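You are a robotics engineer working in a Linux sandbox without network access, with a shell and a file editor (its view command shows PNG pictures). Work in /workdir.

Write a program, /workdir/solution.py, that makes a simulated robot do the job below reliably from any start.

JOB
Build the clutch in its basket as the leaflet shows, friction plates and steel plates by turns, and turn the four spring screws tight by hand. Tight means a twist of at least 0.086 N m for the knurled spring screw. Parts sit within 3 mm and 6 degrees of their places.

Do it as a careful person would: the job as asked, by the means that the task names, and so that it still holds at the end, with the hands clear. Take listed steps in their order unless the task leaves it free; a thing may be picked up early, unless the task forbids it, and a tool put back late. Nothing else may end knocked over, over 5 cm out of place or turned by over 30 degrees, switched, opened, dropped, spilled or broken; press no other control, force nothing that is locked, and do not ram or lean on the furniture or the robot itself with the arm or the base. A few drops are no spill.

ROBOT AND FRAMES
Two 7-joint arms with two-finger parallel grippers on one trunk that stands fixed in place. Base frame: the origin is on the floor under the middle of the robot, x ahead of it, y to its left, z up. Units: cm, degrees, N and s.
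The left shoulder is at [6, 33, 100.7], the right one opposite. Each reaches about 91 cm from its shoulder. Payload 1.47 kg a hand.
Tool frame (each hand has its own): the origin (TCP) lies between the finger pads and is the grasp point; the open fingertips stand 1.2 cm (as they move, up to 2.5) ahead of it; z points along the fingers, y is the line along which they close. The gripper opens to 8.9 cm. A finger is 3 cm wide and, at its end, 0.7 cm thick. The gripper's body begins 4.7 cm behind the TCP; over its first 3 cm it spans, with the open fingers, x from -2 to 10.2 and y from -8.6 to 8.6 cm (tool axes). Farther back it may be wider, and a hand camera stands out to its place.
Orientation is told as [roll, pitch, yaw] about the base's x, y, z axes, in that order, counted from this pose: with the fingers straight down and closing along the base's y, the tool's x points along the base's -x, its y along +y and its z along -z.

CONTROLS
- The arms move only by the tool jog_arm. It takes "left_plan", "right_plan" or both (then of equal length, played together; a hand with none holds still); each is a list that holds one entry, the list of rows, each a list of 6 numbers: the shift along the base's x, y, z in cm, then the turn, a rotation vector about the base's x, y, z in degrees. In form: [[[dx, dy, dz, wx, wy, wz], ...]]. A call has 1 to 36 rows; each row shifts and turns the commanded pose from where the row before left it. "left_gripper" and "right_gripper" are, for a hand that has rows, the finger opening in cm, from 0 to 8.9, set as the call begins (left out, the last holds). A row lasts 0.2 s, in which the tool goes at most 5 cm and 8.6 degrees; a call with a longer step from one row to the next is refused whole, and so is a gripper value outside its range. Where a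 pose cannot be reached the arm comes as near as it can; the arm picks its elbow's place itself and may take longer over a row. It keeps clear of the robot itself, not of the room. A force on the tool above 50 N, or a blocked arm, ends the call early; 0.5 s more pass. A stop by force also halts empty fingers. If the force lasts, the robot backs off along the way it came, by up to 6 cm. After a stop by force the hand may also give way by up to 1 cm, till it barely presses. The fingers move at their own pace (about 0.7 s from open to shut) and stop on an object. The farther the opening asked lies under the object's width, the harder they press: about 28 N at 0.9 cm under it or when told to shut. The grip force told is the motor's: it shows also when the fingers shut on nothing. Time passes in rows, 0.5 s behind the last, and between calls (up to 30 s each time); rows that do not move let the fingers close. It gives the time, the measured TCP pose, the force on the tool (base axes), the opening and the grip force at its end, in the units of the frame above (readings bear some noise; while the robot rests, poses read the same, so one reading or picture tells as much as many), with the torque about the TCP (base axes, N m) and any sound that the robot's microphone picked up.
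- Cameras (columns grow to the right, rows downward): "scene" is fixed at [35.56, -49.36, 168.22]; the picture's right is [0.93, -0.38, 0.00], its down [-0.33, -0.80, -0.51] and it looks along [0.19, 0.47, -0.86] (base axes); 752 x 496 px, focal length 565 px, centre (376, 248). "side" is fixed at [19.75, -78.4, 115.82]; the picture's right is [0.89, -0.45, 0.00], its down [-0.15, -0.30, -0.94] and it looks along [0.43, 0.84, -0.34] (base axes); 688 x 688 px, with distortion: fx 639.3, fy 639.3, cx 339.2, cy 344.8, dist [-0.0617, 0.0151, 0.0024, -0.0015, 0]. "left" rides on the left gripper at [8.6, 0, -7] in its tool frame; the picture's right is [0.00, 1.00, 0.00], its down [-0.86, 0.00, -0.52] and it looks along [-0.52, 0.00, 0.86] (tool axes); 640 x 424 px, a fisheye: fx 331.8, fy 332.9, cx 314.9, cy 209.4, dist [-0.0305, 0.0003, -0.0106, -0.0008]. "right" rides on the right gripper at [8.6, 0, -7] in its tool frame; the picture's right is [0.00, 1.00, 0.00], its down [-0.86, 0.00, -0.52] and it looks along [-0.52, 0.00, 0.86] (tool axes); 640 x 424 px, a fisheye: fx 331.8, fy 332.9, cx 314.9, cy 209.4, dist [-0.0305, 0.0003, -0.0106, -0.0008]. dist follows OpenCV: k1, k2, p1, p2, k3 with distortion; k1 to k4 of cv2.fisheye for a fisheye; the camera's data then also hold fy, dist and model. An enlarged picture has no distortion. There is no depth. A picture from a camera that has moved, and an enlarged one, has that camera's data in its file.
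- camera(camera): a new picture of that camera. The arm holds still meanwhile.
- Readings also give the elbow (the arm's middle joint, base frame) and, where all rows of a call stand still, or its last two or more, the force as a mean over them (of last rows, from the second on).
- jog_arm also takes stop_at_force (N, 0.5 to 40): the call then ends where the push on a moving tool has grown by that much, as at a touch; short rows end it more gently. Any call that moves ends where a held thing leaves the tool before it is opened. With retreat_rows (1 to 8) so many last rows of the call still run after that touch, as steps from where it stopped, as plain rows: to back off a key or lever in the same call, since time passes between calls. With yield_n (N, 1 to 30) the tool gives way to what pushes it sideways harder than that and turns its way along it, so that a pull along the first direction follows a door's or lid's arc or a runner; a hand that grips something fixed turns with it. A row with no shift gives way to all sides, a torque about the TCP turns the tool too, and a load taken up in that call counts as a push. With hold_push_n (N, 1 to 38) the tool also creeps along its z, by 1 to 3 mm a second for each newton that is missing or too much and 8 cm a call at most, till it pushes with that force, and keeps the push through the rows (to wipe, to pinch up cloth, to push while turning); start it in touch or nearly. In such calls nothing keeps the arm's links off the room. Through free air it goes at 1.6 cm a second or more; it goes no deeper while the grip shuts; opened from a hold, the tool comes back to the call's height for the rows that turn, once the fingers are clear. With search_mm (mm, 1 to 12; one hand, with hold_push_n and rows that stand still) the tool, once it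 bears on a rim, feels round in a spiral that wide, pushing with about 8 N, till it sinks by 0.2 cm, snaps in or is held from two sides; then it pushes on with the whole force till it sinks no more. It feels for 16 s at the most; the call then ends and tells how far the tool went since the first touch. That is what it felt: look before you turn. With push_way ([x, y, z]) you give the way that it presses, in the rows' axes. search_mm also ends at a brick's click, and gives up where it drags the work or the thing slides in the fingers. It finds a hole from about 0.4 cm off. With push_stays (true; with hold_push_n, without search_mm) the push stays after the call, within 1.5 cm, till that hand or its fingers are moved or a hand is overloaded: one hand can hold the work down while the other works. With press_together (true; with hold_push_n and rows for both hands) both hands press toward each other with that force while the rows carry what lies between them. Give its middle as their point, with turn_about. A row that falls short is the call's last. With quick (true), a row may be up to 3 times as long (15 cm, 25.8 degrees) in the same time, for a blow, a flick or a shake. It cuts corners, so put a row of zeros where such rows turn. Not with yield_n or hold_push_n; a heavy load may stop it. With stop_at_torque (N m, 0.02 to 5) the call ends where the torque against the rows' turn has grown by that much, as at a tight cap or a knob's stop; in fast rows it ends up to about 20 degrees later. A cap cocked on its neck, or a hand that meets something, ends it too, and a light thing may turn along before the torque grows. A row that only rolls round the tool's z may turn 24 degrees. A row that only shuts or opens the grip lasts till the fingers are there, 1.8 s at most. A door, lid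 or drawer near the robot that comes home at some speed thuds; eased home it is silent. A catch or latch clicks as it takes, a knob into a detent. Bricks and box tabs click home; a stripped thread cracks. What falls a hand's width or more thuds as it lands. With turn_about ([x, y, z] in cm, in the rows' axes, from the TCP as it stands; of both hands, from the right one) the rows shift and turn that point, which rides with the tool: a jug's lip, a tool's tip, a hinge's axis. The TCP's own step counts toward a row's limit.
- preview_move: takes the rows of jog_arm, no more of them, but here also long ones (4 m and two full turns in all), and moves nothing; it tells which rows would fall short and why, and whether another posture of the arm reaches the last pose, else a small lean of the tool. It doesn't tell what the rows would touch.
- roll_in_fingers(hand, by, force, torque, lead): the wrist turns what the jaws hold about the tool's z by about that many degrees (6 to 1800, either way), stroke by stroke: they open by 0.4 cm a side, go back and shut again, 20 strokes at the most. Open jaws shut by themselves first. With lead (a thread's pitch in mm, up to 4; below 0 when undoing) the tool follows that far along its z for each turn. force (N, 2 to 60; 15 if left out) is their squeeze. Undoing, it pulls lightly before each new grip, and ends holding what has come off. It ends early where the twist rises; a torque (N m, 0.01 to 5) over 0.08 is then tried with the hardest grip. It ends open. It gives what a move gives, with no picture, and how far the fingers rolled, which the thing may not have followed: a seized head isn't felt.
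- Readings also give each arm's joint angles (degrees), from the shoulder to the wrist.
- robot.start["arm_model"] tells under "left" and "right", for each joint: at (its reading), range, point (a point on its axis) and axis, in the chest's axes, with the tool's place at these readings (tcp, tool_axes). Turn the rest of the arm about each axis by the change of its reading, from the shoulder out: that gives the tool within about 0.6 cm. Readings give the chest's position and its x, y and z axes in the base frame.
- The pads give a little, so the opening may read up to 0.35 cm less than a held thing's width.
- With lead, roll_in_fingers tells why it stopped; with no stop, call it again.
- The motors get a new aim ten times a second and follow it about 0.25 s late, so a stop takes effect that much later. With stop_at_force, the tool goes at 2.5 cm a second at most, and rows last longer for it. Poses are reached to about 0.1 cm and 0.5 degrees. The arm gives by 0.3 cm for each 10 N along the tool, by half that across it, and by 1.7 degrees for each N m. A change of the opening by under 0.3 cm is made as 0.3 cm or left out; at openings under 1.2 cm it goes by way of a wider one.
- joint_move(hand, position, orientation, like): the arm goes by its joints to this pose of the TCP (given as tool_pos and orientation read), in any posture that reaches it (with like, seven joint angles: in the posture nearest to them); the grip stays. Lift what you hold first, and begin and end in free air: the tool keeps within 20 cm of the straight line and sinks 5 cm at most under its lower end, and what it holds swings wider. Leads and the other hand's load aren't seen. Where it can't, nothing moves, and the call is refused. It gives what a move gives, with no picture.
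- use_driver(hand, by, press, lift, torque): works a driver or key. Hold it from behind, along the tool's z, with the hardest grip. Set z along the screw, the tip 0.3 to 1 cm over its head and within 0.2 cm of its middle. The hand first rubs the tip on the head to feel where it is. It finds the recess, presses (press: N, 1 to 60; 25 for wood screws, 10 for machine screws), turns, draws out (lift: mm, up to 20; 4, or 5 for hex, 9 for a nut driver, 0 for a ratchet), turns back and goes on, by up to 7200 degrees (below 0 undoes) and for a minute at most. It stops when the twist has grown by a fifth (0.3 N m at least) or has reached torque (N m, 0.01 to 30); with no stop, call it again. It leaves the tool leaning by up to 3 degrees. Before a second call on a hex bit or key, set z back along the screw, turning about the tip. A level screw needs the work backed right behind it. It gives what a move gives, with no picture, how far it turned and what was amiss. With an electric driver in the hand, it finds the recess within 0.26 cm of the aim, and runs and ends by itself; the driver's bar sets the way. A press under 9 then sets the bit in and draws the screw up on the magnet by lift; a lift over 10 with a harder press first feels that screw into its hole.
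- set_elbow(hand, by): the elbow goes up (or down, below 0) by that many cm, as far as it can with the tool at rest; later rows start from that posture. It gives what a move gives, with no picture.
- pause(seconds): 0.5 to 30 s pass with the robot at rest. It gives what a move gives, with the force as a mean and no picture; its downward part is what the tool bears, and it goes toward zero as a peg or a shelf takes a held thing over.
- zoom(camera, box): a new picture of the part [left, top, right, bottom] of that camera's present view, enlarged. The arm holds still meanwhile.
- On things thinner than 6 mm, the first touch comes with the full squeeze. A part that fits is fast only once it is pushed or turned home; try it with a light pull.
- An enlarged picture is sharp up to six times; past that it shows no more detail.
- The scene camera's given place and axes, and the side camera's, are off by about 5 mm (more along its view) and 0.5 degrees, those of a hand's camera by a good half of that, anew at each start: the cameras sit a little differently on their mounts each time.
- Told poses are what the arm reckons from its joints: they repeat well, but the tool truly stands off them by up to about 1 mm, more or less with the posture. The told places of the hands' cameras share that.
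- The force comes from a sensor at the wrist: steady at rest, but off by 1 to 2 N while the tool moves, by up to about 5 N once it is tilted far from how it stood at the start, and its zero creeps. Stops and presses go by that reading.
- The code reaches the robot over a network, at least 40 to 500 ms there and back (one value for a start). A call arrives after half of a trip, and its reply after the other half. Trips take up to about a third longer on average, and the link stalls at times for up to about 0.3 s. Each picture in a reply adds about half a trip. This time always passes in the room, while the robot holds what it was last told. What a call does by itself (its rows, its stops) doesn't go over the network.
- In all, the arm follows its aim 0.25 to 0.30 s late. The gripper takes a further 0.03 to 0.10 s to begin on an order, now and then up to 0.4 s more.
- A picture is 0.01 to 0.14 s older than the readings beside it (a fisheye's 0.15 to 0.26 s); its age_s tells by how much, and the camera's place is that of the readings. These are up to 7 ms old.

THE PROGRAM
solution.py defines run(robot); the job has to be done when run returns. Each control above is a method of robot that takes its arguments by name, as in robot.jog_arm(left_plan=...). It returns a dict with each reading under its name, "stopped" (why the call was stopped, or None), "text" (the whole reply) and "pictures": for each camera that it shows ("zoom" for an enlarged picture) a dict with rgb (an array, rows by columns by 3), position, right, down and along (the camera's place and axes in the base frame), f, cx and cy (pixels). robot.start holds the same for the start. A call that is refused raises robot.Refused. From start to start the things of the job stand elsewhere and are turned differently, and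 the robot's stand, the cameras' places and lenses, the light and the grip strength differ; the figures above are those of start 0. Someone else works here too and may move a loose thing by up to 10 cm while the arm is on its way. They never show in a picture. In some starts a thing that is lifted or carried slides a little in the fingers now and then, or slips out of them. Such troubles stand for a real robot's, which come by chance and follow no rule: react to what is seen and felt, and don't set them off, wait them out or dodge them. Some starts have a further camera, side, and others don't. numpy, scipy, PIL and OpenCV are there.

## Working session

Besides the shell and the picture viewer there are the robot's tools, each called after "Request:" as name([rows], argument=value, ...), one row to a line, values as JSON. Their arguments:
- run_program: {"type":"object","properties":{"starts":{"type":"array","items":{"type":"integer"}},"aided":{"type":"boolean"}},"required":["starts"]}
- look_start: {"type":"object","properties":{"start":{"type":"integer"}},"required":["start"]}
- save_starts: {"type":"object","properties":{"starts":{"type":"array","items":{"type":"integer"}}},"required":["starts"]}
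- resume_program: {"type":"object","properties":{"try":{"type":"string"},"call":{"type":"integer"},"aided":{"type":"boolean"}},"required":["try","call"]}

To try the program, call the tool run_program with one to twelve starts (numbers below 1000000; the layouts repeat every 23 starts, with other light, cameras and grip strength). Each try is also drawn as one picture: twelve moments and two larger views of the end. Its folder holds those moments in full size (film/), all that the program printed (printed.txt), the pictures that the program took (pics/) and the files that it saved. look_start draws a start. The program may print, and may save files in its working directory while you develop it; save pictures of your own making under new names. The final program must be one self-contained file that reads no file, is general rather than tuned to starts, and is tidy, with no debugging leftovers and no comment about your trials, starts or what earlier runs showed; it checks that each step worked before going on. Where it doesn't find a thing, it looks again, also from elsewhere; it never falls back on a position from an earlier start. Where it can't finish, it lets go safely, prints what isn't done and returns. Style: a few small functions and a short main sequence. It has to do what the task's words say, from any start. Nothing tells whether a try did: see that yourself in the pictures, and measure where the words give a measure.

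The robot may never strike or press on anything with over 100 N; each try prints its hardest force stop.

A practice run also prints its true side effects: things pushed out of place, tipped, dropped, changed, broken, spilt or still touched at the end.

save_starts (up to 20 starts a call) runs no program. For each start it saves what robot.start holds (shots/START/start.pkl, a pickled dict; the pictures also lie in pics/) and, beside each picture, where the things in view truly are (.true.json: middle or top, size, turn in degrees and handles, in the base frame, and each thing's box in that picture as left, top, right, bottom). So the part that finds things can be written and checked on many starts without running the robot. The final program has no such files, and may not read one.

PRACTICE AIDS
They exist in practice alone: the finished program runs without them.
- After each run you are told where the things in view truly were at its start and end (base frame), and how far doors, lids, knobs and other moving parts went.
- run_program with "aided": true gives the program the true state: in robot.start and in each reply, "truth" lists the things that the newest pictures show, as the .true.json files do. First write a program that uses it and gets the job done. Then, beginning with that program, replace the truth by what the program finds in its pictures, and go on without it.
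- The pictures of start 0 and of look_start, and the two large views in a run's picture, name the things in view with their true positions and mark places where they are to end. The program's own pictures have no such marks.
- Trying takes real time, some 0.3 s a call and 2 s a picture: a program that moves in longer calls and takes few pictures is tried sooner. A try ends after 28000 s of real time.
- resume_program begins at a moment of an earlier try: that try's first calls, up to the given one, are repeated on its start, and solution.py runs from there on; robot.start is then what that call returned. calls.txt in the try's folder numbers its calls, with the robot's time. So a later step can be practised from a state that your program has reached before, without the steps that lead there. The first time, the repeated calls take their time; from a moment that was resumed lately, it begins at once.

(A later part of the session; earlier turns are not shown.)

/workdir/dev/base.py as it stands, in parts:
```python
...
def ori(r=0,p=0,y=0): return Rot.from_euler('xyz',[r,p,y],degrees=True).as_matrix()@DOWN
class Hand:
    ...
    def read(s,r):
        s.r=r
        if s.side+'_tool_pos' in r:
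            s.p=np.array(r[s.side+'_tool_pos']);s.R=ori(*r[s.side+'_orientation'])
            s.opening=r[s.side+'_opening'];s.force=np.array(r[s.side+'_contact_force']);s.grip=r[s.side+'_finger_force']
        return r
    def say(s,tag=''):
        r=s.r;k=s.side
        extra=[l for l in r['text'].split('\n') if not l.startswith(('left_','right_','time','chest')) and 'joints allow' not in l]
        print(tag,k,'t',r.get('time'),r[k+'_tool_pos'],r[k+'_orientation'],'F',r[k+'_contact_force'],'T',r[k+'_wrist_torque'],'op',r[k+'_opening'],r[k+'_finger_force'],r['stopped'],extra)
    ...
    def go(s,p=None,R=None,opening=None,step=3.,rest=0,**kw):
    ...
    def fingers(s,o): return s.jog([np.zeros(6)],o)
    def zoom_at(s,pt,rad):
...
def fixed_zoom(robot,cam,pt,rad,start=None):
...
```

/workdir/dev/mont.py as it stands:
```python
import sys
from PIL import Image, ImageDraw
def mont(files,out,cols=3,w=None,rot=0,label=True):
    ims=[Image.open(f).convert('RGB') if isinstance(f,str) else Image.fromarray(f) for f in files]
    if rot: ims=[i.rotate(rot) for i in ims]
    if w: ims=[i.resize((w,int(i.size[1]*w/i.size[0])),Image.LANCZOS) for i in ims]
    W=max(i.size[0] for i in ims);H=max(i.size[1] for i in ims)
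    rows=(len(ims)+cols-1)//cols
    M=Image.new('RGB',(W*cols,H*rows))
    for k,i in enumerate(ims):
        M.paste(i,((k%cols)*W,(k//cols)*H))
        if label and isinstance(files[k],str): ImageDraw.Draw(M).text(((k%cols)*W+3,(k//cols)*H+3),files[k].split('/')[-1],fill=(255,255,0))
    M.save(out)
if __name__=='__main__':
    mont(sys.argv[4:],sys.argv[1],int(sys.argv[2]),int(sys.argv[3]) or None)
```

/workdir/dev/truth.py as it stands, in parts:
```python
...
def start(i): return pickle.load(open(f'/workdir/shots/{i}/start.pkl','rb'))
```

Request:
run_program(starts=[0], aided=true)

```text
start 0: the program ran to its end; ended at 44 s after 43 calls; force stops 0; side effects: none; picture: runs/005_start0/film.png
truly, at the start (base frame, cm): brown friction plate middle [54.0, 25.2, 75.5], turned -90.0 degrees; plain steel plate middle [53.5, -17.6, 75.5], turned -80.0 degrees; brown friction plate middle [54.0, 40.6, 75.5], turned -72.0 degrees; plain steel plate middle [53.4, -32.6, 75.5], turned -58.0 degrees; brown friction plate middle [69.5, 25.2, 75.5], turned -54.0 degrees; red pressure plate middle [65.3, 47.3, 75.9], turned 125.0 degrees; clutch spring middle [50.9, -2.7, 75.1], turned -34.0 degrees; clutch spring middle [64.1, -22.2, 75.1], turned 165.0 degrees; clutch spring middle [66.3, -27.8, 75.1], turned 68.0 degrees; clutch spring middle [63.6, -33.6, 75.1], turned -62.0 degrees; knurled spring screw middle [64.0, -9.2, 75.0], turned 67.0 degrees; knurled spring screw middle [74.3, -19.3, 76.0], turned -89.0 degrees; knurled spring screw middle [82.6, -24.8, 75.0], turned 51.0 degrees; knurled spring screw middle [84.9, -20.3, 75.0], turned -17.0 degrees; wooden plate rest middle [53.4, -25.1, 74.7], turned -91.0 degrees; wooden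 plate rest middle [54.0, 32.9, 74.7], turned -90.0 degrees
truly, at the end (base frame, cm): brown friction plate middle [54.0, 25.2, 75.5], turned -90.0 degrees; plain steel plate middle [53.5, -17.6, 75.5], turned -80.0 degrees; brown friction plate middle [54.0, 40.6, 75.5], turned -72.0 degrees; plain steel plate middle [53.4, -32.6, 75.5], turned -58.0 degrees; brown friction plate middle [69.5, 25.2, 75.5], turned -54.0 degrees; red pressure plate middle [65.3, 47.3, 75.9], turned 125.0 degrees; clutch spring middle [50.9, -2.7, 75.1], turned -34.0 degrees; clutch spring middle [64.1, -22.2, 75.1], turned 165.0 degrees; clutch spring middle [66.3, -27.8, 75.1], turned 68.0 degrees; clutch spring middle [63.6, -33.6, 75.1], turned -62.0 degrees; knurled spring screw middle [64.0, -9.2, 75.0], turned 67.0 degrees; knurled spring screw middle [74.3, -19.3, 76.0], turned -89.0 degrees; knurled spring screw middle [82.6, -24.8, 75.0], turned 51.0 degrees; knurled spring screw middle [84.9, -20.3, 75.0], turned -17.0 degrees; leaflet middle [89.1, 6.4, 87.3], turned -89.0 degrees; wooden plate rest middle [53.4, -25.1, 74.7], turned -91.0 degrees
None []
2 right t 6.4 [38.75, -40.72, 115.71] [-0.1, -0.1, 62.0] F [0.1, 0.1, -0.2] T [-0.02, 0.02, 0.0] op 1.98 0.0 None []
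0 right t 7.7 [38.75, -40.72, 115.71] [-0.1, -0.1, 62.0] F [0.1, 0.2, -0.2] T [-0.03, 0.02, 0.0] op 0.0 22.5 None []
 right t 9.0 [38.75, -40.72, 115.71] [-0.1, -0.1, 62.0] F [0.1, 0.0, -0.2] T [-0.01, 0.02, 0.0] op 0.0 22.7 None ["right hand out of reach, approached as far as the arm can: row 1 (row 1: the arm would meet the robot's body; short by 0.0 cm and 8.0 degrees)"]
0 right t 9.9 [38.75, -40.72, 115.71] [-0.1, -0.1, 62.0] F [0.0, 0.2, -0.1] T [-0.03, 0.0, 0.0] op 0.0 22.9 None []
 right t 11.3 [38.75, -40.72, 115.71] [-0.1, -0.1, 62.0] F [0.1, 0.1, -0.2] T [-0.02, 0.01, 0.0] op 0.0 22.7 None ["right hand out of reach, approached as far as the arm can: row 1 (row 1: the arm would meet the robot's body; short by 1.2 cm and 8.0 degrees)"]
 right t 13.2 [38.75, -40.83, 103.68] [0.2, 0.0, 63.0] F [-0.1, -0.2, -0.1] T [0.03, -0.01, 0.0] op 2.58 0.1 None ["right hand out of reach, approached as far as the arm can: row 5 (row 5: the arm would meet the robot's body; short by 1.9 cm and 0.0 degrees)"]
8.9 right t 17.6 [59.96, -48.04, 91.98] [-0.2, -0.1, 0.0] F [0.0, 0.1, -0.1] T [-0.01, 0.01, 0.0] op 8.85 0.1 None []
6.5 right t 19.1 [59.96, -48.04, 91.98] [-0.2, -0.1, 0.0] F [0.1, 0.0, -0.1] T [0.0, 0.02, 0.0] op 6.42 0.0 None []
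2 right t 20.6 [59.96, -48.04, 91.98] [-0.2, -0.1, 0.0] F [0.2, 0.0, 0.0] T [0.0, 0.03, 0.0] op 1.98 0.0 None []
0 right t 21.9 [59.96, -48.04, 91.98] [-0.2, -0.1, 0.0] F [0.2, 0.1, 0.1] T [-0.01, 0.03, 0.0] op 0.0 22.5 None []
 left t 25.4 [63.43, 6.05, 90.01] [-0.3, -0.1, -19.8] F [-0.1, 0.1, -0.1] T [-0.02, -0.01, 0.0] op 8.89 0.0 None []
 left t 27.7 [63.49, 5.99, 90.01] [0.3, 0.2, 19.6] F [0.4, -0.2, 0.1] T [0.03, 0.07, 0.0] op 8.89 0.1 None []
 left t 30.3 [63.55, 6.0, 90.05] [-0.1, 0.1, 60.3] F [0.2, -0.2, 0.0] T [0.02, 0.03, 0.0] op 8.89 0.1 None []
 left t 33.0 [63.39, 5.97, 89.96] [0.2, -0.2, 109.7] F [0.2, -0.4, 0.2] T [0.06, 0.04, 0.0] op 8.89 0.0 None []
 left t 35.7 [63.57, 5.98, 90.03] [-0.1, -0.3, 160.1] F [0.2, -0.5, 0.2] T [0.06, 0.03, 0.0] op 8.89 0.1 None []
 left t 38.4 [63.51, 5.96, 85.92] [0.2, 0.2, 110.1] F [0.3, -0.1, 0.0] T [0.01, 0.04, 0.01] op 8.89 0.0 None []
 left t 41.1 [63.47, 6.02, 96.01] [-0.4, 0.1, 60.0] F [0.2, -0.4, -0.4] T [0.06, 0.03, 0.0] op 8.89 0.0 None []
 left t 44.2 [63.52, 6.07, 88.06] [0.2, -30.1, -0.1] F [0.0, -0.6, 0.3] T [0.09, 0.05, 0.08] op 8.89 0.0 None []
```

```bash
cd /workdir; Z=($(ls runs/005_start0/pics/*zoom.png)); echo ${#Z[@]}; python3 dev/mont.py /tmp/a.png 3 520 ${Z[@]:0:5} ${Z[8]}; python3 dev/mont.py /tmp/b.png 3 520 ${Z[@]:9:4} ${Z[15]} ${Z[20]}; head -4 runs/005_start0/printed.txt
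```

```text
21
 right t 2.7 [38.76, -40.73, 115.71] [0.0, -0.1, 62.1] F [0.0, 0.2, -0.1] T [-0.03, 0.01, 0.0] op 8.89 0.1 None []
8.9 right t 3.6 [38.75, -40.72, 115.72] [-0.1, -0.1, 62.0] F [0.0, 0.0, -0.2] T [0.0, 0.0, 0.0] op 8.89 0.0 None []
6.5 right t 4.9 [38.75, -40.72, 115.71] [-0.1, -0.1, 62.0] F [0.0, 0.0, -0.2] T [-0.01, 0.01, 0.0] op 6.5 0.0 None []
2 right t 6.4 [38.75, -40.72, 115.71] [-0.1, -0.1, 62.0] F [0.1, 0.1, -0.2] T [-0.02, 0.02, 0.0] op 1.98 0.0 None []
```

View /tmp/a.png

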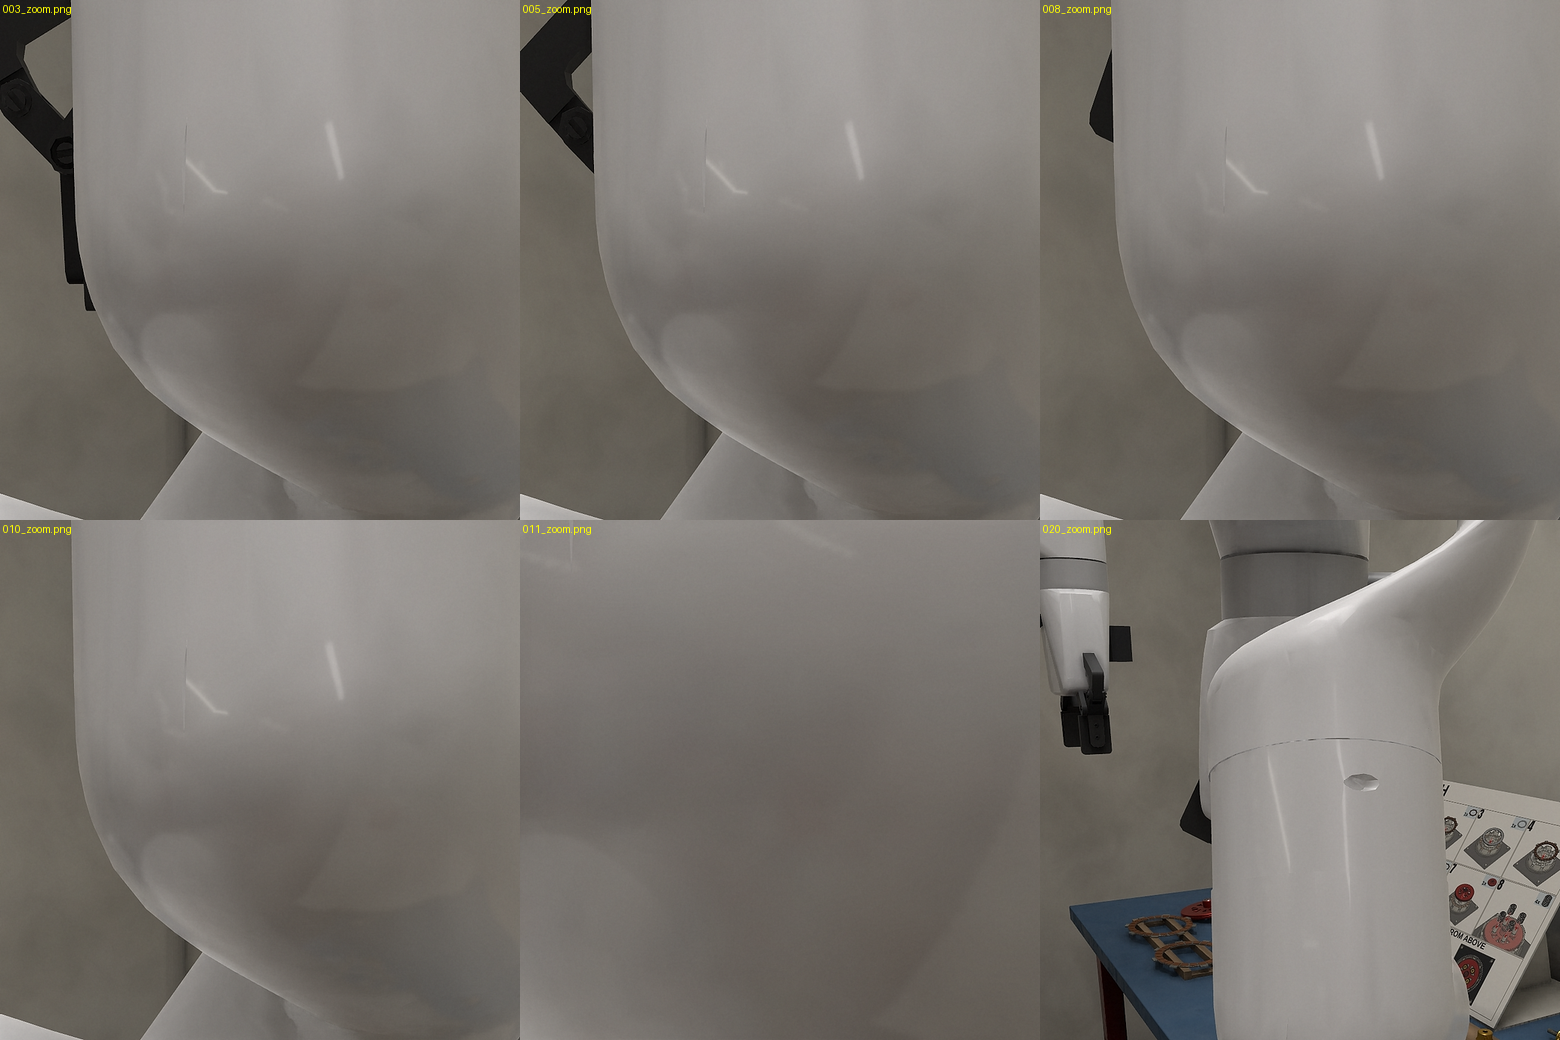

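View /tmp/b.png

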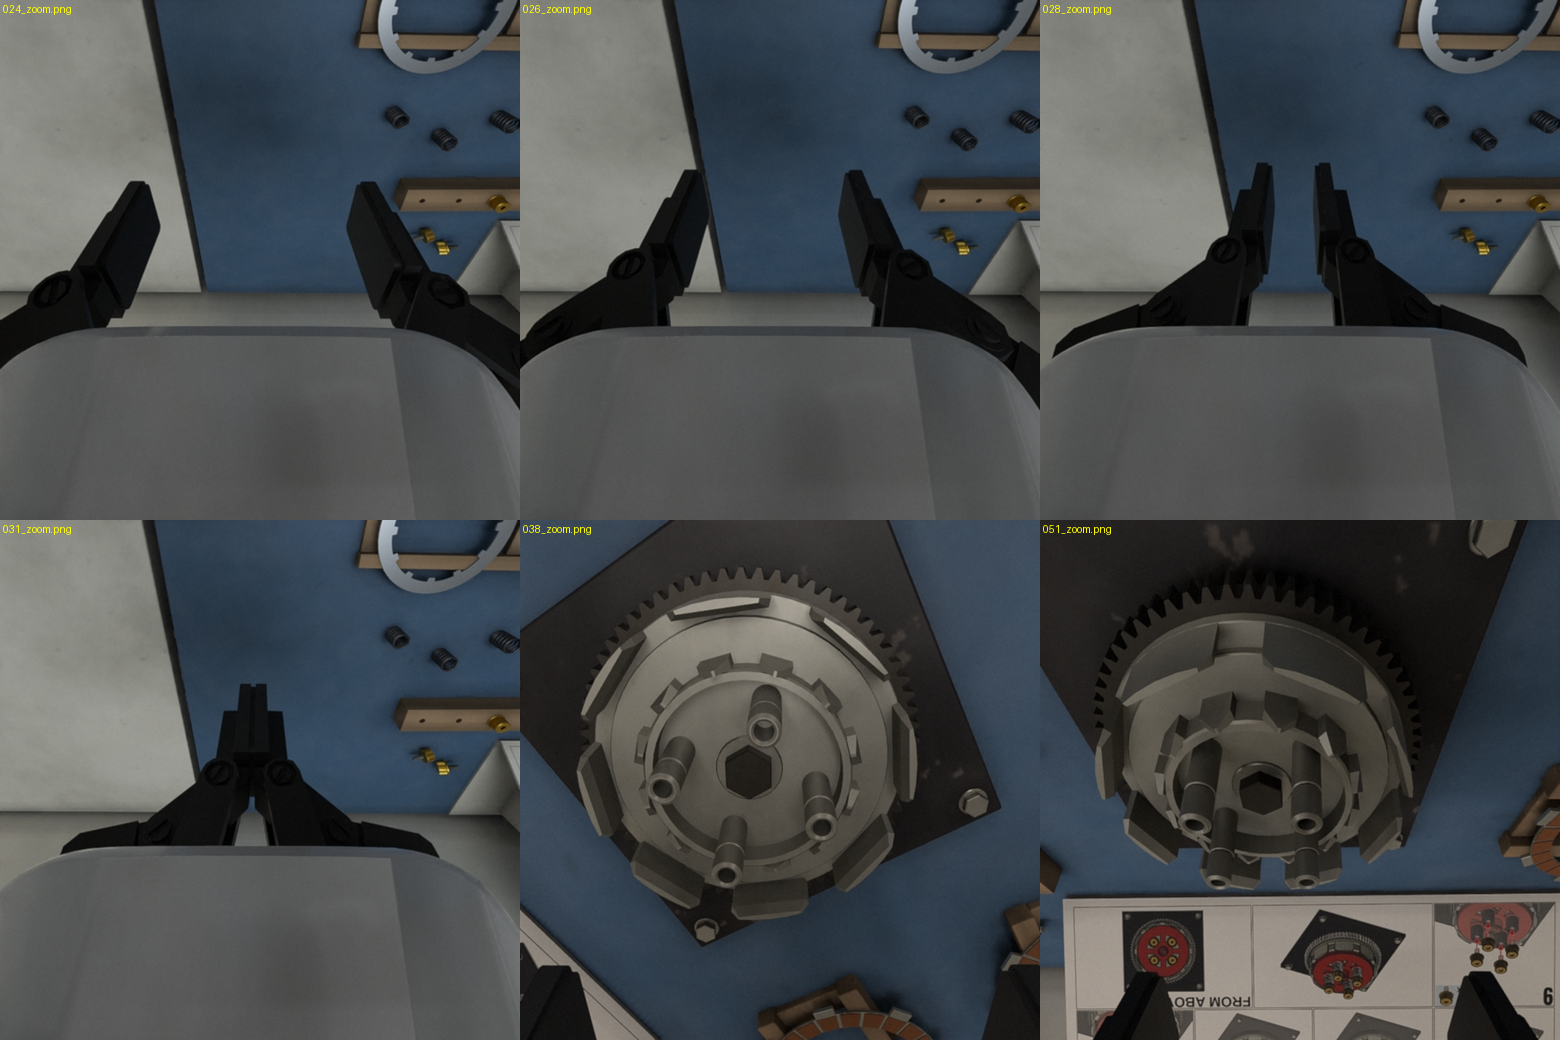

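```bash
cd /workdir
cat > dev/e1.py <<'E'
def run(robot):
    L=Hand(robot,'left');R=Hand(robot,'right')
    c=robot.start['pictures']['side'];P=c['position']+np.array([.66,.75,0])*46; 
    for yaw,ops in ((-131.3,(8.9,6.5,2.6,0)),(-41.3,(0,))):
        R.go(P,rest=2)
        R.go(P,ori(0,0,yaw),rest=2);R.say()
        for o in ops:
            R.fingers(o)
            fixed_zoom(robot,'side',P+[0,0,2],8)
        R.go(P+[0,0,-14],ori(0,0,yaw),opening=2.6,rest=2);R.say()
        fixed_zoom(robot,'side',P+[0,0,-5],14)
    R.go([53.5,-17.6,92],ori(0,0,0),opening=8.9,rest=2)
    for H,pt,rad,views in ((R,[53.5,-17.6,75.5],7,((0,88),(-90,88))),(L,[54,25.2,75.5],7.5,((0,88),(90,88))),(L,[65.3,47.3,76],7,((0,88),(90,88),(170,88))),(R,[64,-9.2,75],3,((0,84),(-90,84),(-170,84))),(R,[63.6,-33.6,75],3,((-90,84),(0,84))),(R,[74,-22,76],10,((0,88),(-90,88)))):
        for yaw,z in views:
            H.go([pt[0],pt[1],z],ori(0,0,yaw),rest=2)
            H.zoom_at(pt,rad)
    R.go([60,-44,88],ori(),rest=2)
    for o in (8.9,6.5,4,2.6,0):
        R.go([60,-44,78],ori(),opening=o,rest=4)
        R.go([60,-44,74.5],step=.1,stop_at_force=3);R.say(o)
        R.read(robot.pause(seconds=.5));R.say(o)
    R.go([60,-44,88],ori(),rest=2)
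E
cat dev/base.py dev/e1.py > solution.py
```

```text
(no output)
```

Request:
run_program(starts=[0], aided=true)

```text
start 0: the program ran to its end; ended at 120 s after 64 calls; force stops 0; side effects: none; picture: runs/006_start0/film.png
truly, at the start (base frame, cm): brown friction plate middle [54.0, 25.2, 75.5], turned -90.0 degrees; plain steel plate middle [53.5, -17.6, 75.5], turned -80.0 degrees; brown friction plate middle [54.0, 40.6, 75.5], turned -72.0 degrees; plain steel plate middle [53.4, -32.6, 75.5], turned -58.0 degrees; brown friction plate middle [69.5, 25.2, 75.5], turned -54.0 degrees; red pressure plate middle [65.3, 47.3, 75.9], turned 125.0 degrees; clutch spring middle [50.9, -2.7, 75.1], turned -34.0 degrees; clutch spring middle [64.1, -22.2, 75.1], turned 165.0 degrees; clutch spring middle [66.3, -27.8, 75.1], turned 68.0 degrees; clutch spring middle [63.6, -33.6, 75.1], turned -62.0 degrees; knurled spring screw middle [64.0, -9.2, 75.0], turned 67.0 degrees; knurled spring screw middle [74.3, -19.3, 76.0], turned -89.0 degrees; knurled spring screw middle [82.6, -24.8, 75.0], turned 51.0 degrees; knurled spring screw middle [84.9, -20.3, 75.0], turned -17.0 degrees; wooden plate rest middle [53.4, -25.1, 74.7], turned -91.0 degrees; wooden plate rest middle [54.0, 32.9, 74.7], turned -90.0 degrees
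truly, at the end (base frame, cm): brown friction plate middle [54.0, 25.2, 75.5], turned -90.0 degrees; plain steel plate middle [53.5, -17.6, 75.5], turned -80.0 degrees; brown friction plate middle [54.0, 40.6, 75.5], turned -72.0 degrees; plain steel plate middle [53.4, -32.6, 75.5], turned -58.0 degrees; brown friction plate middle [69.5, 25.2, 75.5], turned -54.0 degrees; red pressure plate middle [65.3, 47.3, 75.9], turned 125.0 degrees; clutch spring middle [50.9, -2.7, 75.1], turned -34.0 degrees; clutch spring middle [64.1, -22.2, 75.1], turned 165.0 degrees; clutch spring middle [66.3, -27.8, 75.1], turned 68.0 degrees; clutch spring middle [63.6, -33.6, 75.1], turned -62.0 degrees; knurled spring screw middle [64.0, -9.2, 75.0], turned 67.0 degrees; knurled spring screw middle [74.3, -19.3, 76.0], turned -89.0 degrees; knurled spring screw middle [82.6, -24.8, 75.0], turned 51.0 degrees; knurled spring screw middle [84.9, -20.3, 75.0], turned -17.0 degrees; wooden plate rest middle [69.5, 32.9, 74.7], turned -90.0 degrees; wooden plate rest middle [54.0, 32.9, 74.7], turned -90.0 degrees
ped in row 31 (right hand): the force on the tool changed by as much as was asked; the commanded pose now lies on the row's line, as far along as the tool got"]
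8.9 right t 89.2 [59.97, -43.98, 75.23] [0.0, 0.2, 0.1] F [-0.3, -0.2, 0.2] T [0.06, -0.03, 0.01] op 8.89 0.3 None []
6.5 right t 95.9 [60.0, -43.95, 75.99] [0.0, 0.2, 0.1] F [-0.4, -0.3, 0.2] T [0.06, -0.03, 0.0] op 6.5 0.1 stopped in row 22 (right hand): the force on the tool changed by as much as was asked; the commanded pose now lies on the row's line, as far along as the tool got ["stopped in row 22 (right hand): the force on the tool changed by as much as was asked; the commanded pose now lies on the row's line, as far along as the tool got"]
6.5 right t 97.1 [60.01, -43.95, 75.99] [0.0, 0.2, 0.1] F [-0.2, -0.4, 0.1] T [0.06, -0.02, 0.01] op 6.5 0.0 None []
4 right t 103.3 [60.0, -44.03, 76.4] [-0.1, -0.2, 0.1] F [-0.1, -0.2, 0.5] T [0.07, -0.01, 0.0] op 3.99 0.4 stopped in row 19 (right hand): the force on the tool changed by as much as was asked; the commanded pose now lies on the row's line, as far along as the tool got ["stopped in row 19 (right hand): the force on the tool changed by as much as was asked; the commanded pose now lies on the row's line, as far along as the tool got"]
4 right t 104.4 [60.0, -44.03, 76.41] [-0.1, -0.2, 0.2] F [-0.2, -0.2, 0.2] T [0.04, -0.03, 0.0] op 3.99 0.0 None []
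2.6 right t 110.2 [59.96, -43.97, 76.5] [0.0, 0.0, -0.3] F [0.0, -0.4, 0.2] T [0.06, -0.02, 0.0] op 2.58 0.1 stopped in row 17 (right hand): the force on the tool changed by as much as was asked; the commanded pose now lies on the row's line, as far along as the tool got ["stopped in row 17 (right hand): the force on the tool changed by as much as was asked; the commanded pose now lies on the row's line, as far along as the tool got"]
2.6 right t 111.3 [59.96, -43.96, 76.5] [0.0, 0.0, -0.3] F [-0.1, -0.3, 0.1] T [0.04, -0.02, 0.01] op 2.58 0.2 None []
0 right t 117.4 [60.02, -44.04, 76.42] [0.0, 0.1, 0.2] F [-0.2, -0.3, 0.5] T [0.04, -0.01, 0.0] op 0.0 22.8 stopped in row 19 (right hand): the force on the tool changed by as much as was asked; the commanded pose now lies on the row's line, as far along as the tool got ["stopped in row 19 (right hand): the force on the tool changed by as much as was asked; the commanded pose now lies on the row's line, as far along as the tool got"]
0 right t 118.5 [60.02, -44.04, 76.42] [0.0, 0.0, 0.2] F [-0.1, -0.1, 0.2] T [0.02, -0.01, 0.0] op 0.0 22.5 None []
```

```bash
cd /workdir; Z=($(ls runs/006_start0/pics/*zoom.png)); echo ${#Z[@]}; python3 - <<'E'
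import sys,glob,numpy as np
sys.path.insert(0,'dev')
from mont import *
Z=sorted(glob.glob('runs/006_start0/pics/*zoom.png'))
g=lambda f:(255*(np.array(Image.open(f).convert('RGB'))/255)**.55).astype('uint8')
mont([g(Z[i]) for i in (0,1,2,4,5,6)],'/tmp/a.png',3,560)
mont([Z[i] for i in (7,9,11,14,17,19)],'/tmp/b.png',3,560)
E
```

```text
21
```

View /tmp/a.png

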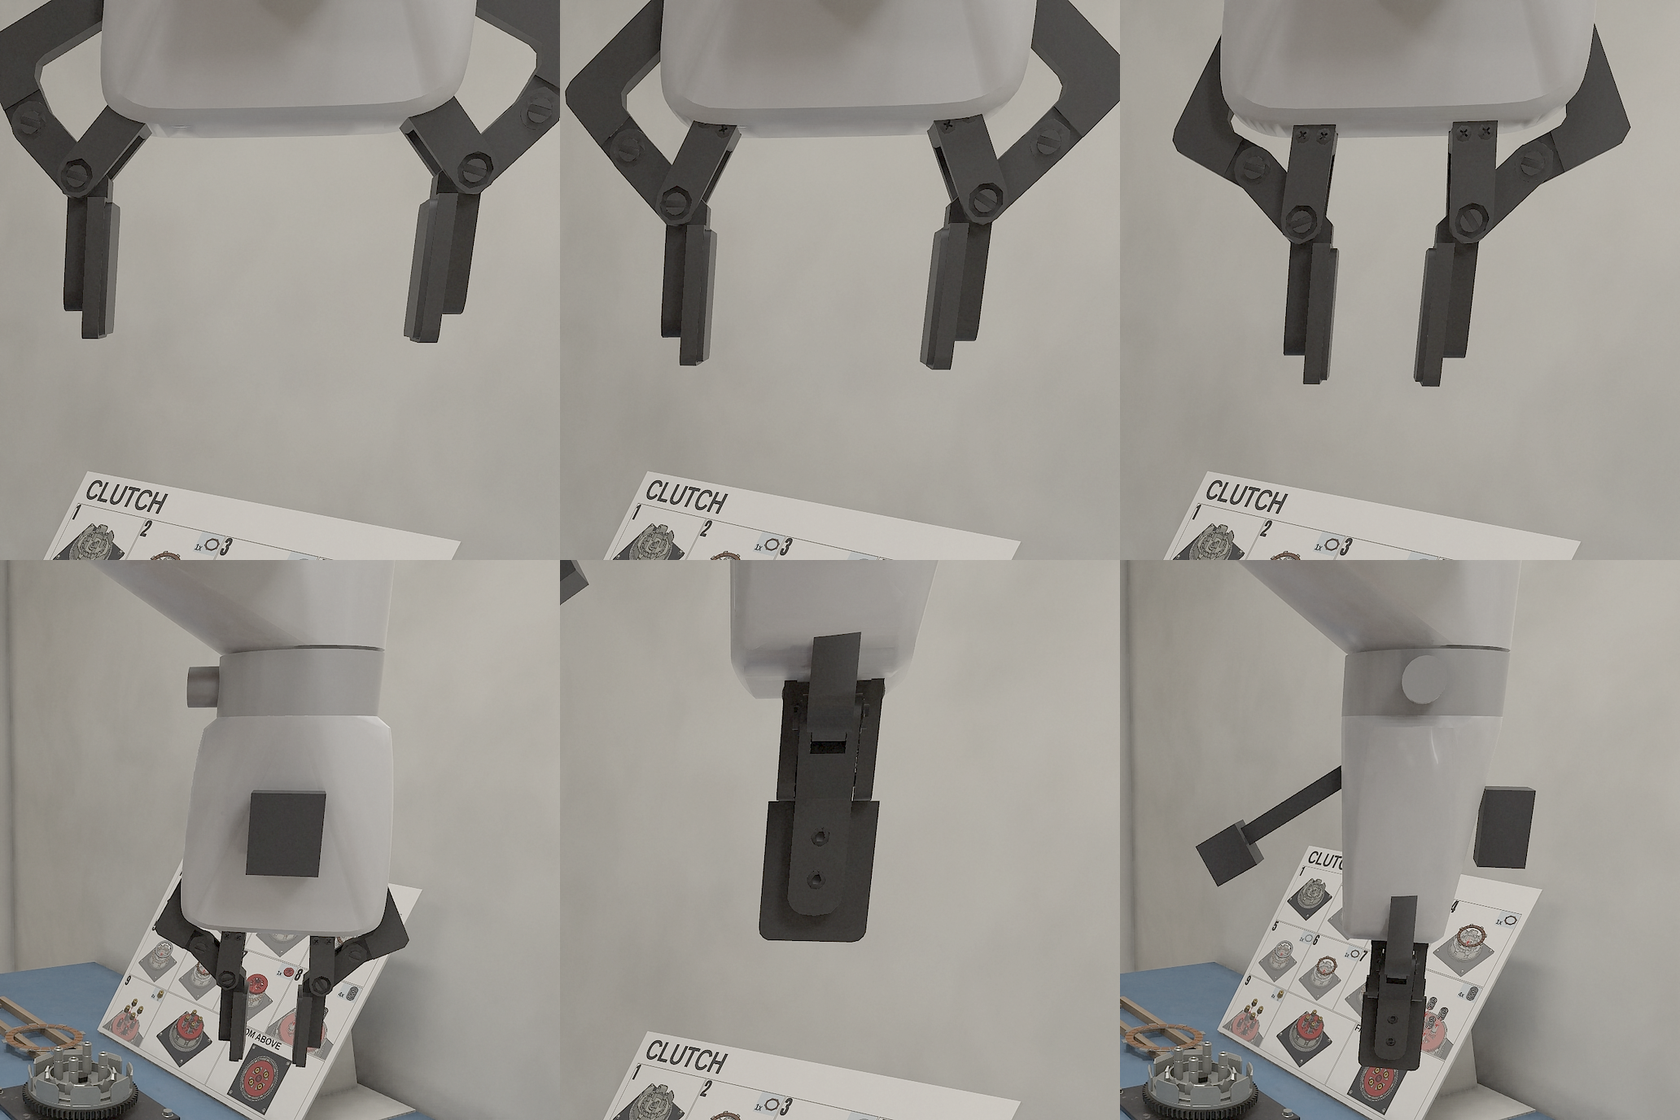

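View /tmp/b.png

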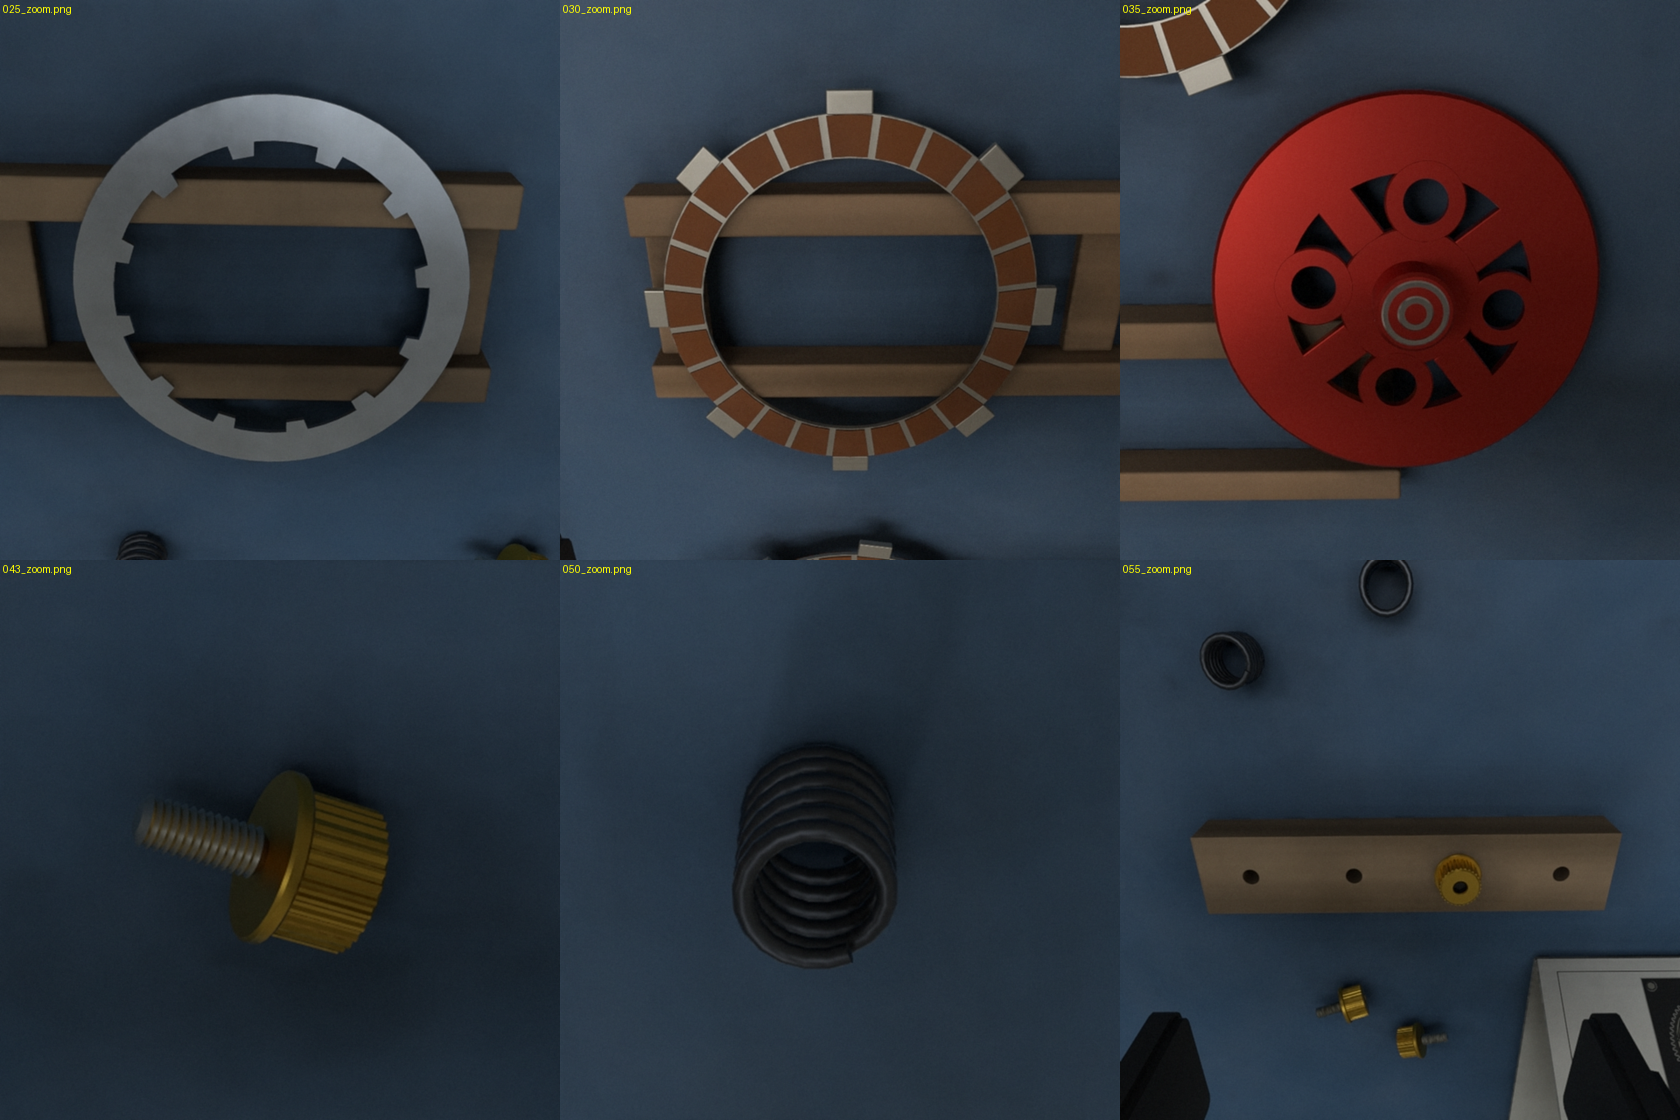

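```bash
cd /workdir
cat > dev/vis.py <<'E'
import numpy as np, json, cv2, glob
from PIL import Image
from scipy.spatial.transform import Rotation as Rot
from scipy.optimize import least_squares
from scipy.ndimage import map_coordinates, gaussian_filter
def rot(v): return Rot.from_rotvec(np.asarray(v,float),degrees=True).as_matrix()
class V:
    def __init__(s,f):
        d=json.load(open(f[:-4]+'.json'));s.d=d;s.rgb=np.array(Image.open(f).convert('RGB'))
        s.p0=np.array(d['position']);s.C0=np.array([d['right'],d['down'],d['along']]).T;s.m=np.zeros(6)
    def proj(s,P,m=None):
        m=s.m if m is None else m
        q=(P-s.p0-s.C0@m[:3])@(s.C0@rot(m[3:]))
        n=q[...,:2]/q[...,2:]
        if s.d.get('model')=='fisheye':
            r=np.hypot(q[...,0],q[...,1]);t=np.arctan2(r,q[...,2]);k=s.d['dist']
            n=q[...,:2]*(t*(1+k[0]*t**2+k[1]*t**4+k[2]*t**6+k[3]*t**8)/r)[...,None]
        return n*[s.d['f'],s.d.get('fy',s.d['f'])]+[s.d['cx'],s.d['cy']]-.5
    def ortho(s,c,half,res=40,R=np.eye(3)):
        g=np.arange(-half*res,half*res+1)/res
        X,Y=np.meshgrid(g,-g);P=np.stack([X,Y,0*X],-1)@R.T+c
        u=s.proj(P).astype('float32')
        return cv2.remap(s.rgb,u[...,0],u[...,1],cv2.INTER_LINEAR)
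def circle(c,r,n=24):
    a=np.arange(n)*2*np.pi/n;N=np.c_[np.cos(a),np.sin(a),0*a]
    return np.c_[c+r*N,N]
def line(a,b,n):
    a=np.array(a,float);b=np.array(b,float);t=(np.arange(n)+.5)/n;d=(b-a)/np.linalg.norm(b-a)
    return np.c_[a+t[:,None]*(b-a),np.tile([d[1],-d[0],0],(n,1))]
def around(M,n,a0=0):
    return np.vstack([np.c_[M[:,:3]@rot([0,0,a0+360*k/n]).T,M[:,3:]@rot([0,0,a0+360*k/n]).T] for k in range(n)])
def place(M,x):
    R=rot([x[3],x[4],0])@rot([0,0,x[5]]);return np.c_[M[:,:3]@R.T+x[:3],M[:,3:]@R.T]
def edges(v,M,rng,m=None,pol=None):
    t=np.linspace(-rng,rng,41)
    u=v.proj(M[:,None,:3]+t[None,:,None]*M[:,None,3:],m).astype('float32')
    if not hasattr(v,'f'): v.f=cv2.GaussianBlur(np.sqrt(v.rgb.astype('float32')),(0,0),1.)
    I=cv2.remap(v.f,u[...,0],u[...,1],cv2.INTER_CUBIC,borderMode=cv2.BORDER_REPLICATE)
    G=gaussian_filter(I,(0,1.5,0),order=(0,1,0));g=np.linalg.norm(G,axis=2)
    if pol is not None: g=np.where(pol[:,None]==0,g,np.maximum(0,G.sum(2)*pol[:,None]))
    k=(g*(1-.4*(t/rng)**2)).argmax(1);i=np.arange(len(M))
    q=u[i,k];ok=(k>1)&(k<39)&(q>2).all(1)&(q[:,0]<v.rgb.shape[1]-3)&(q[:,1]<v.rgb.shape[0]-3)
    T=np.cross([0,0,1],M[:,3:]);d=v.proj(M[:,:3]+.01*T,m)-v.proj(M[:,:3],m);d/=np.linalg.norm(d,axis=1)[:,None]
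    return q,np.c_[d[:,1],-d[:,0]]*ok[:,None]
def fit(views,model,x,ranges,pol=None,prior=None):
    for rng in ranges:
        M,m=model(x);E=[edges(v,M,rng,m,pol) for v in views]
        def res(x):
            M,m=model(x)
            r=np.concatenate([((v.proj(M[:,:3],m)-q)*n).sum(1) for v,(q,n) in zip(views,E)])
            return r if prior is None else np.r_[r,prior(x)]
        s=least_squares(res,x,loss='cauchy',f_scale=max(.5,rng*6));x=s.x
    print('median res px',np.median(abs(s.fun[s.fun!=0])))
    return x
def draw(v,M,m=None,scale=2):
    im=cv2.resize((255*(v.rgb/255)**.7).astype('uint8'),None,fx=scale,fy=scale,interpolation=cv2.INTER_CUBIC)
    for u in (v.proj(M[:,:3],m)+.5)*scale-.5: cv2.circle(im,(int(u[0]*8),int(u[1]*8)),8,(0,255,0),-1,cv2.LINE_AA,3)
    return im
E
cat > dev/m1.py <<'E'
from vis import *
np.set_printoptions(precision=3,suppress=True,linewidth=150)
Z=sorted(glob.glob('/workdir/runs/005_start0/pics/*zoom.png'))[-8:]
vs=[V(z) for z in Z]
# rough triangulation from two hand-read views
a,b=vs[2],vs[7]
k=640/520
ua=(np.array([[764,729],[662,788],[727,874],[822,825]])-520)*k
ub=(np.array([[1195,823],[1218,881],[1306,882],[1306,823]])-[1040,520])*k
def posts(x): return np.array([x[:3]+x[4]*np.array([np.cos(t),np.sin(t),0]) for t in np.radians(x[3]+45+90*np.arange(4))])
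def r(x):
    return np.concatenate([np.linalg.norm(v.proj(posts(x))[:,None]-u,axis=2).min(0) for v,u in ((a,ua),(b,ub))])
s=least_squares(r,[64,6,81,0,2.6]);print(s.x,s.fun)
def model(x):
    M=np.vstack([around(circle(np.array([x[10],0,0]),x[11]),4,45),around(circle(np.array([x[10],0,0]),x[12]),4,45)])
    return place(M,[*x[:3],0,0,x[3]]),x[4:10]
pol=np.r_[np.ones(96),-np.ones(96)]
x=np.r_[s.x[:4],np.zeros(6),s.x[4],.3,.55]
x=fit(vs,model,x,[.4,.3,.2,.15,.1,.1],pol,prior=lambda x:np.r_[x[4:10]*2])
print(x)
from mont import mont
M,m=model(x)
mont([draw(v,M,m)[400:1100,250:950] for v in vs[:6]],'/tmp/a.png',3,500)
E
cd dev; python3 m1.py
```

```text
[63.788  4.36  81.605  0.432  2.578] [4.792 3.601 2.718 4.479 5.917 3.693 3.11  4.547]
median res px 0.5495797007535422
[64.013  4.131 81.419  0.051 -0.176 -0.132 -0.313 -0.203 -0.33   0.082  2.669  0.311  0.532]
```

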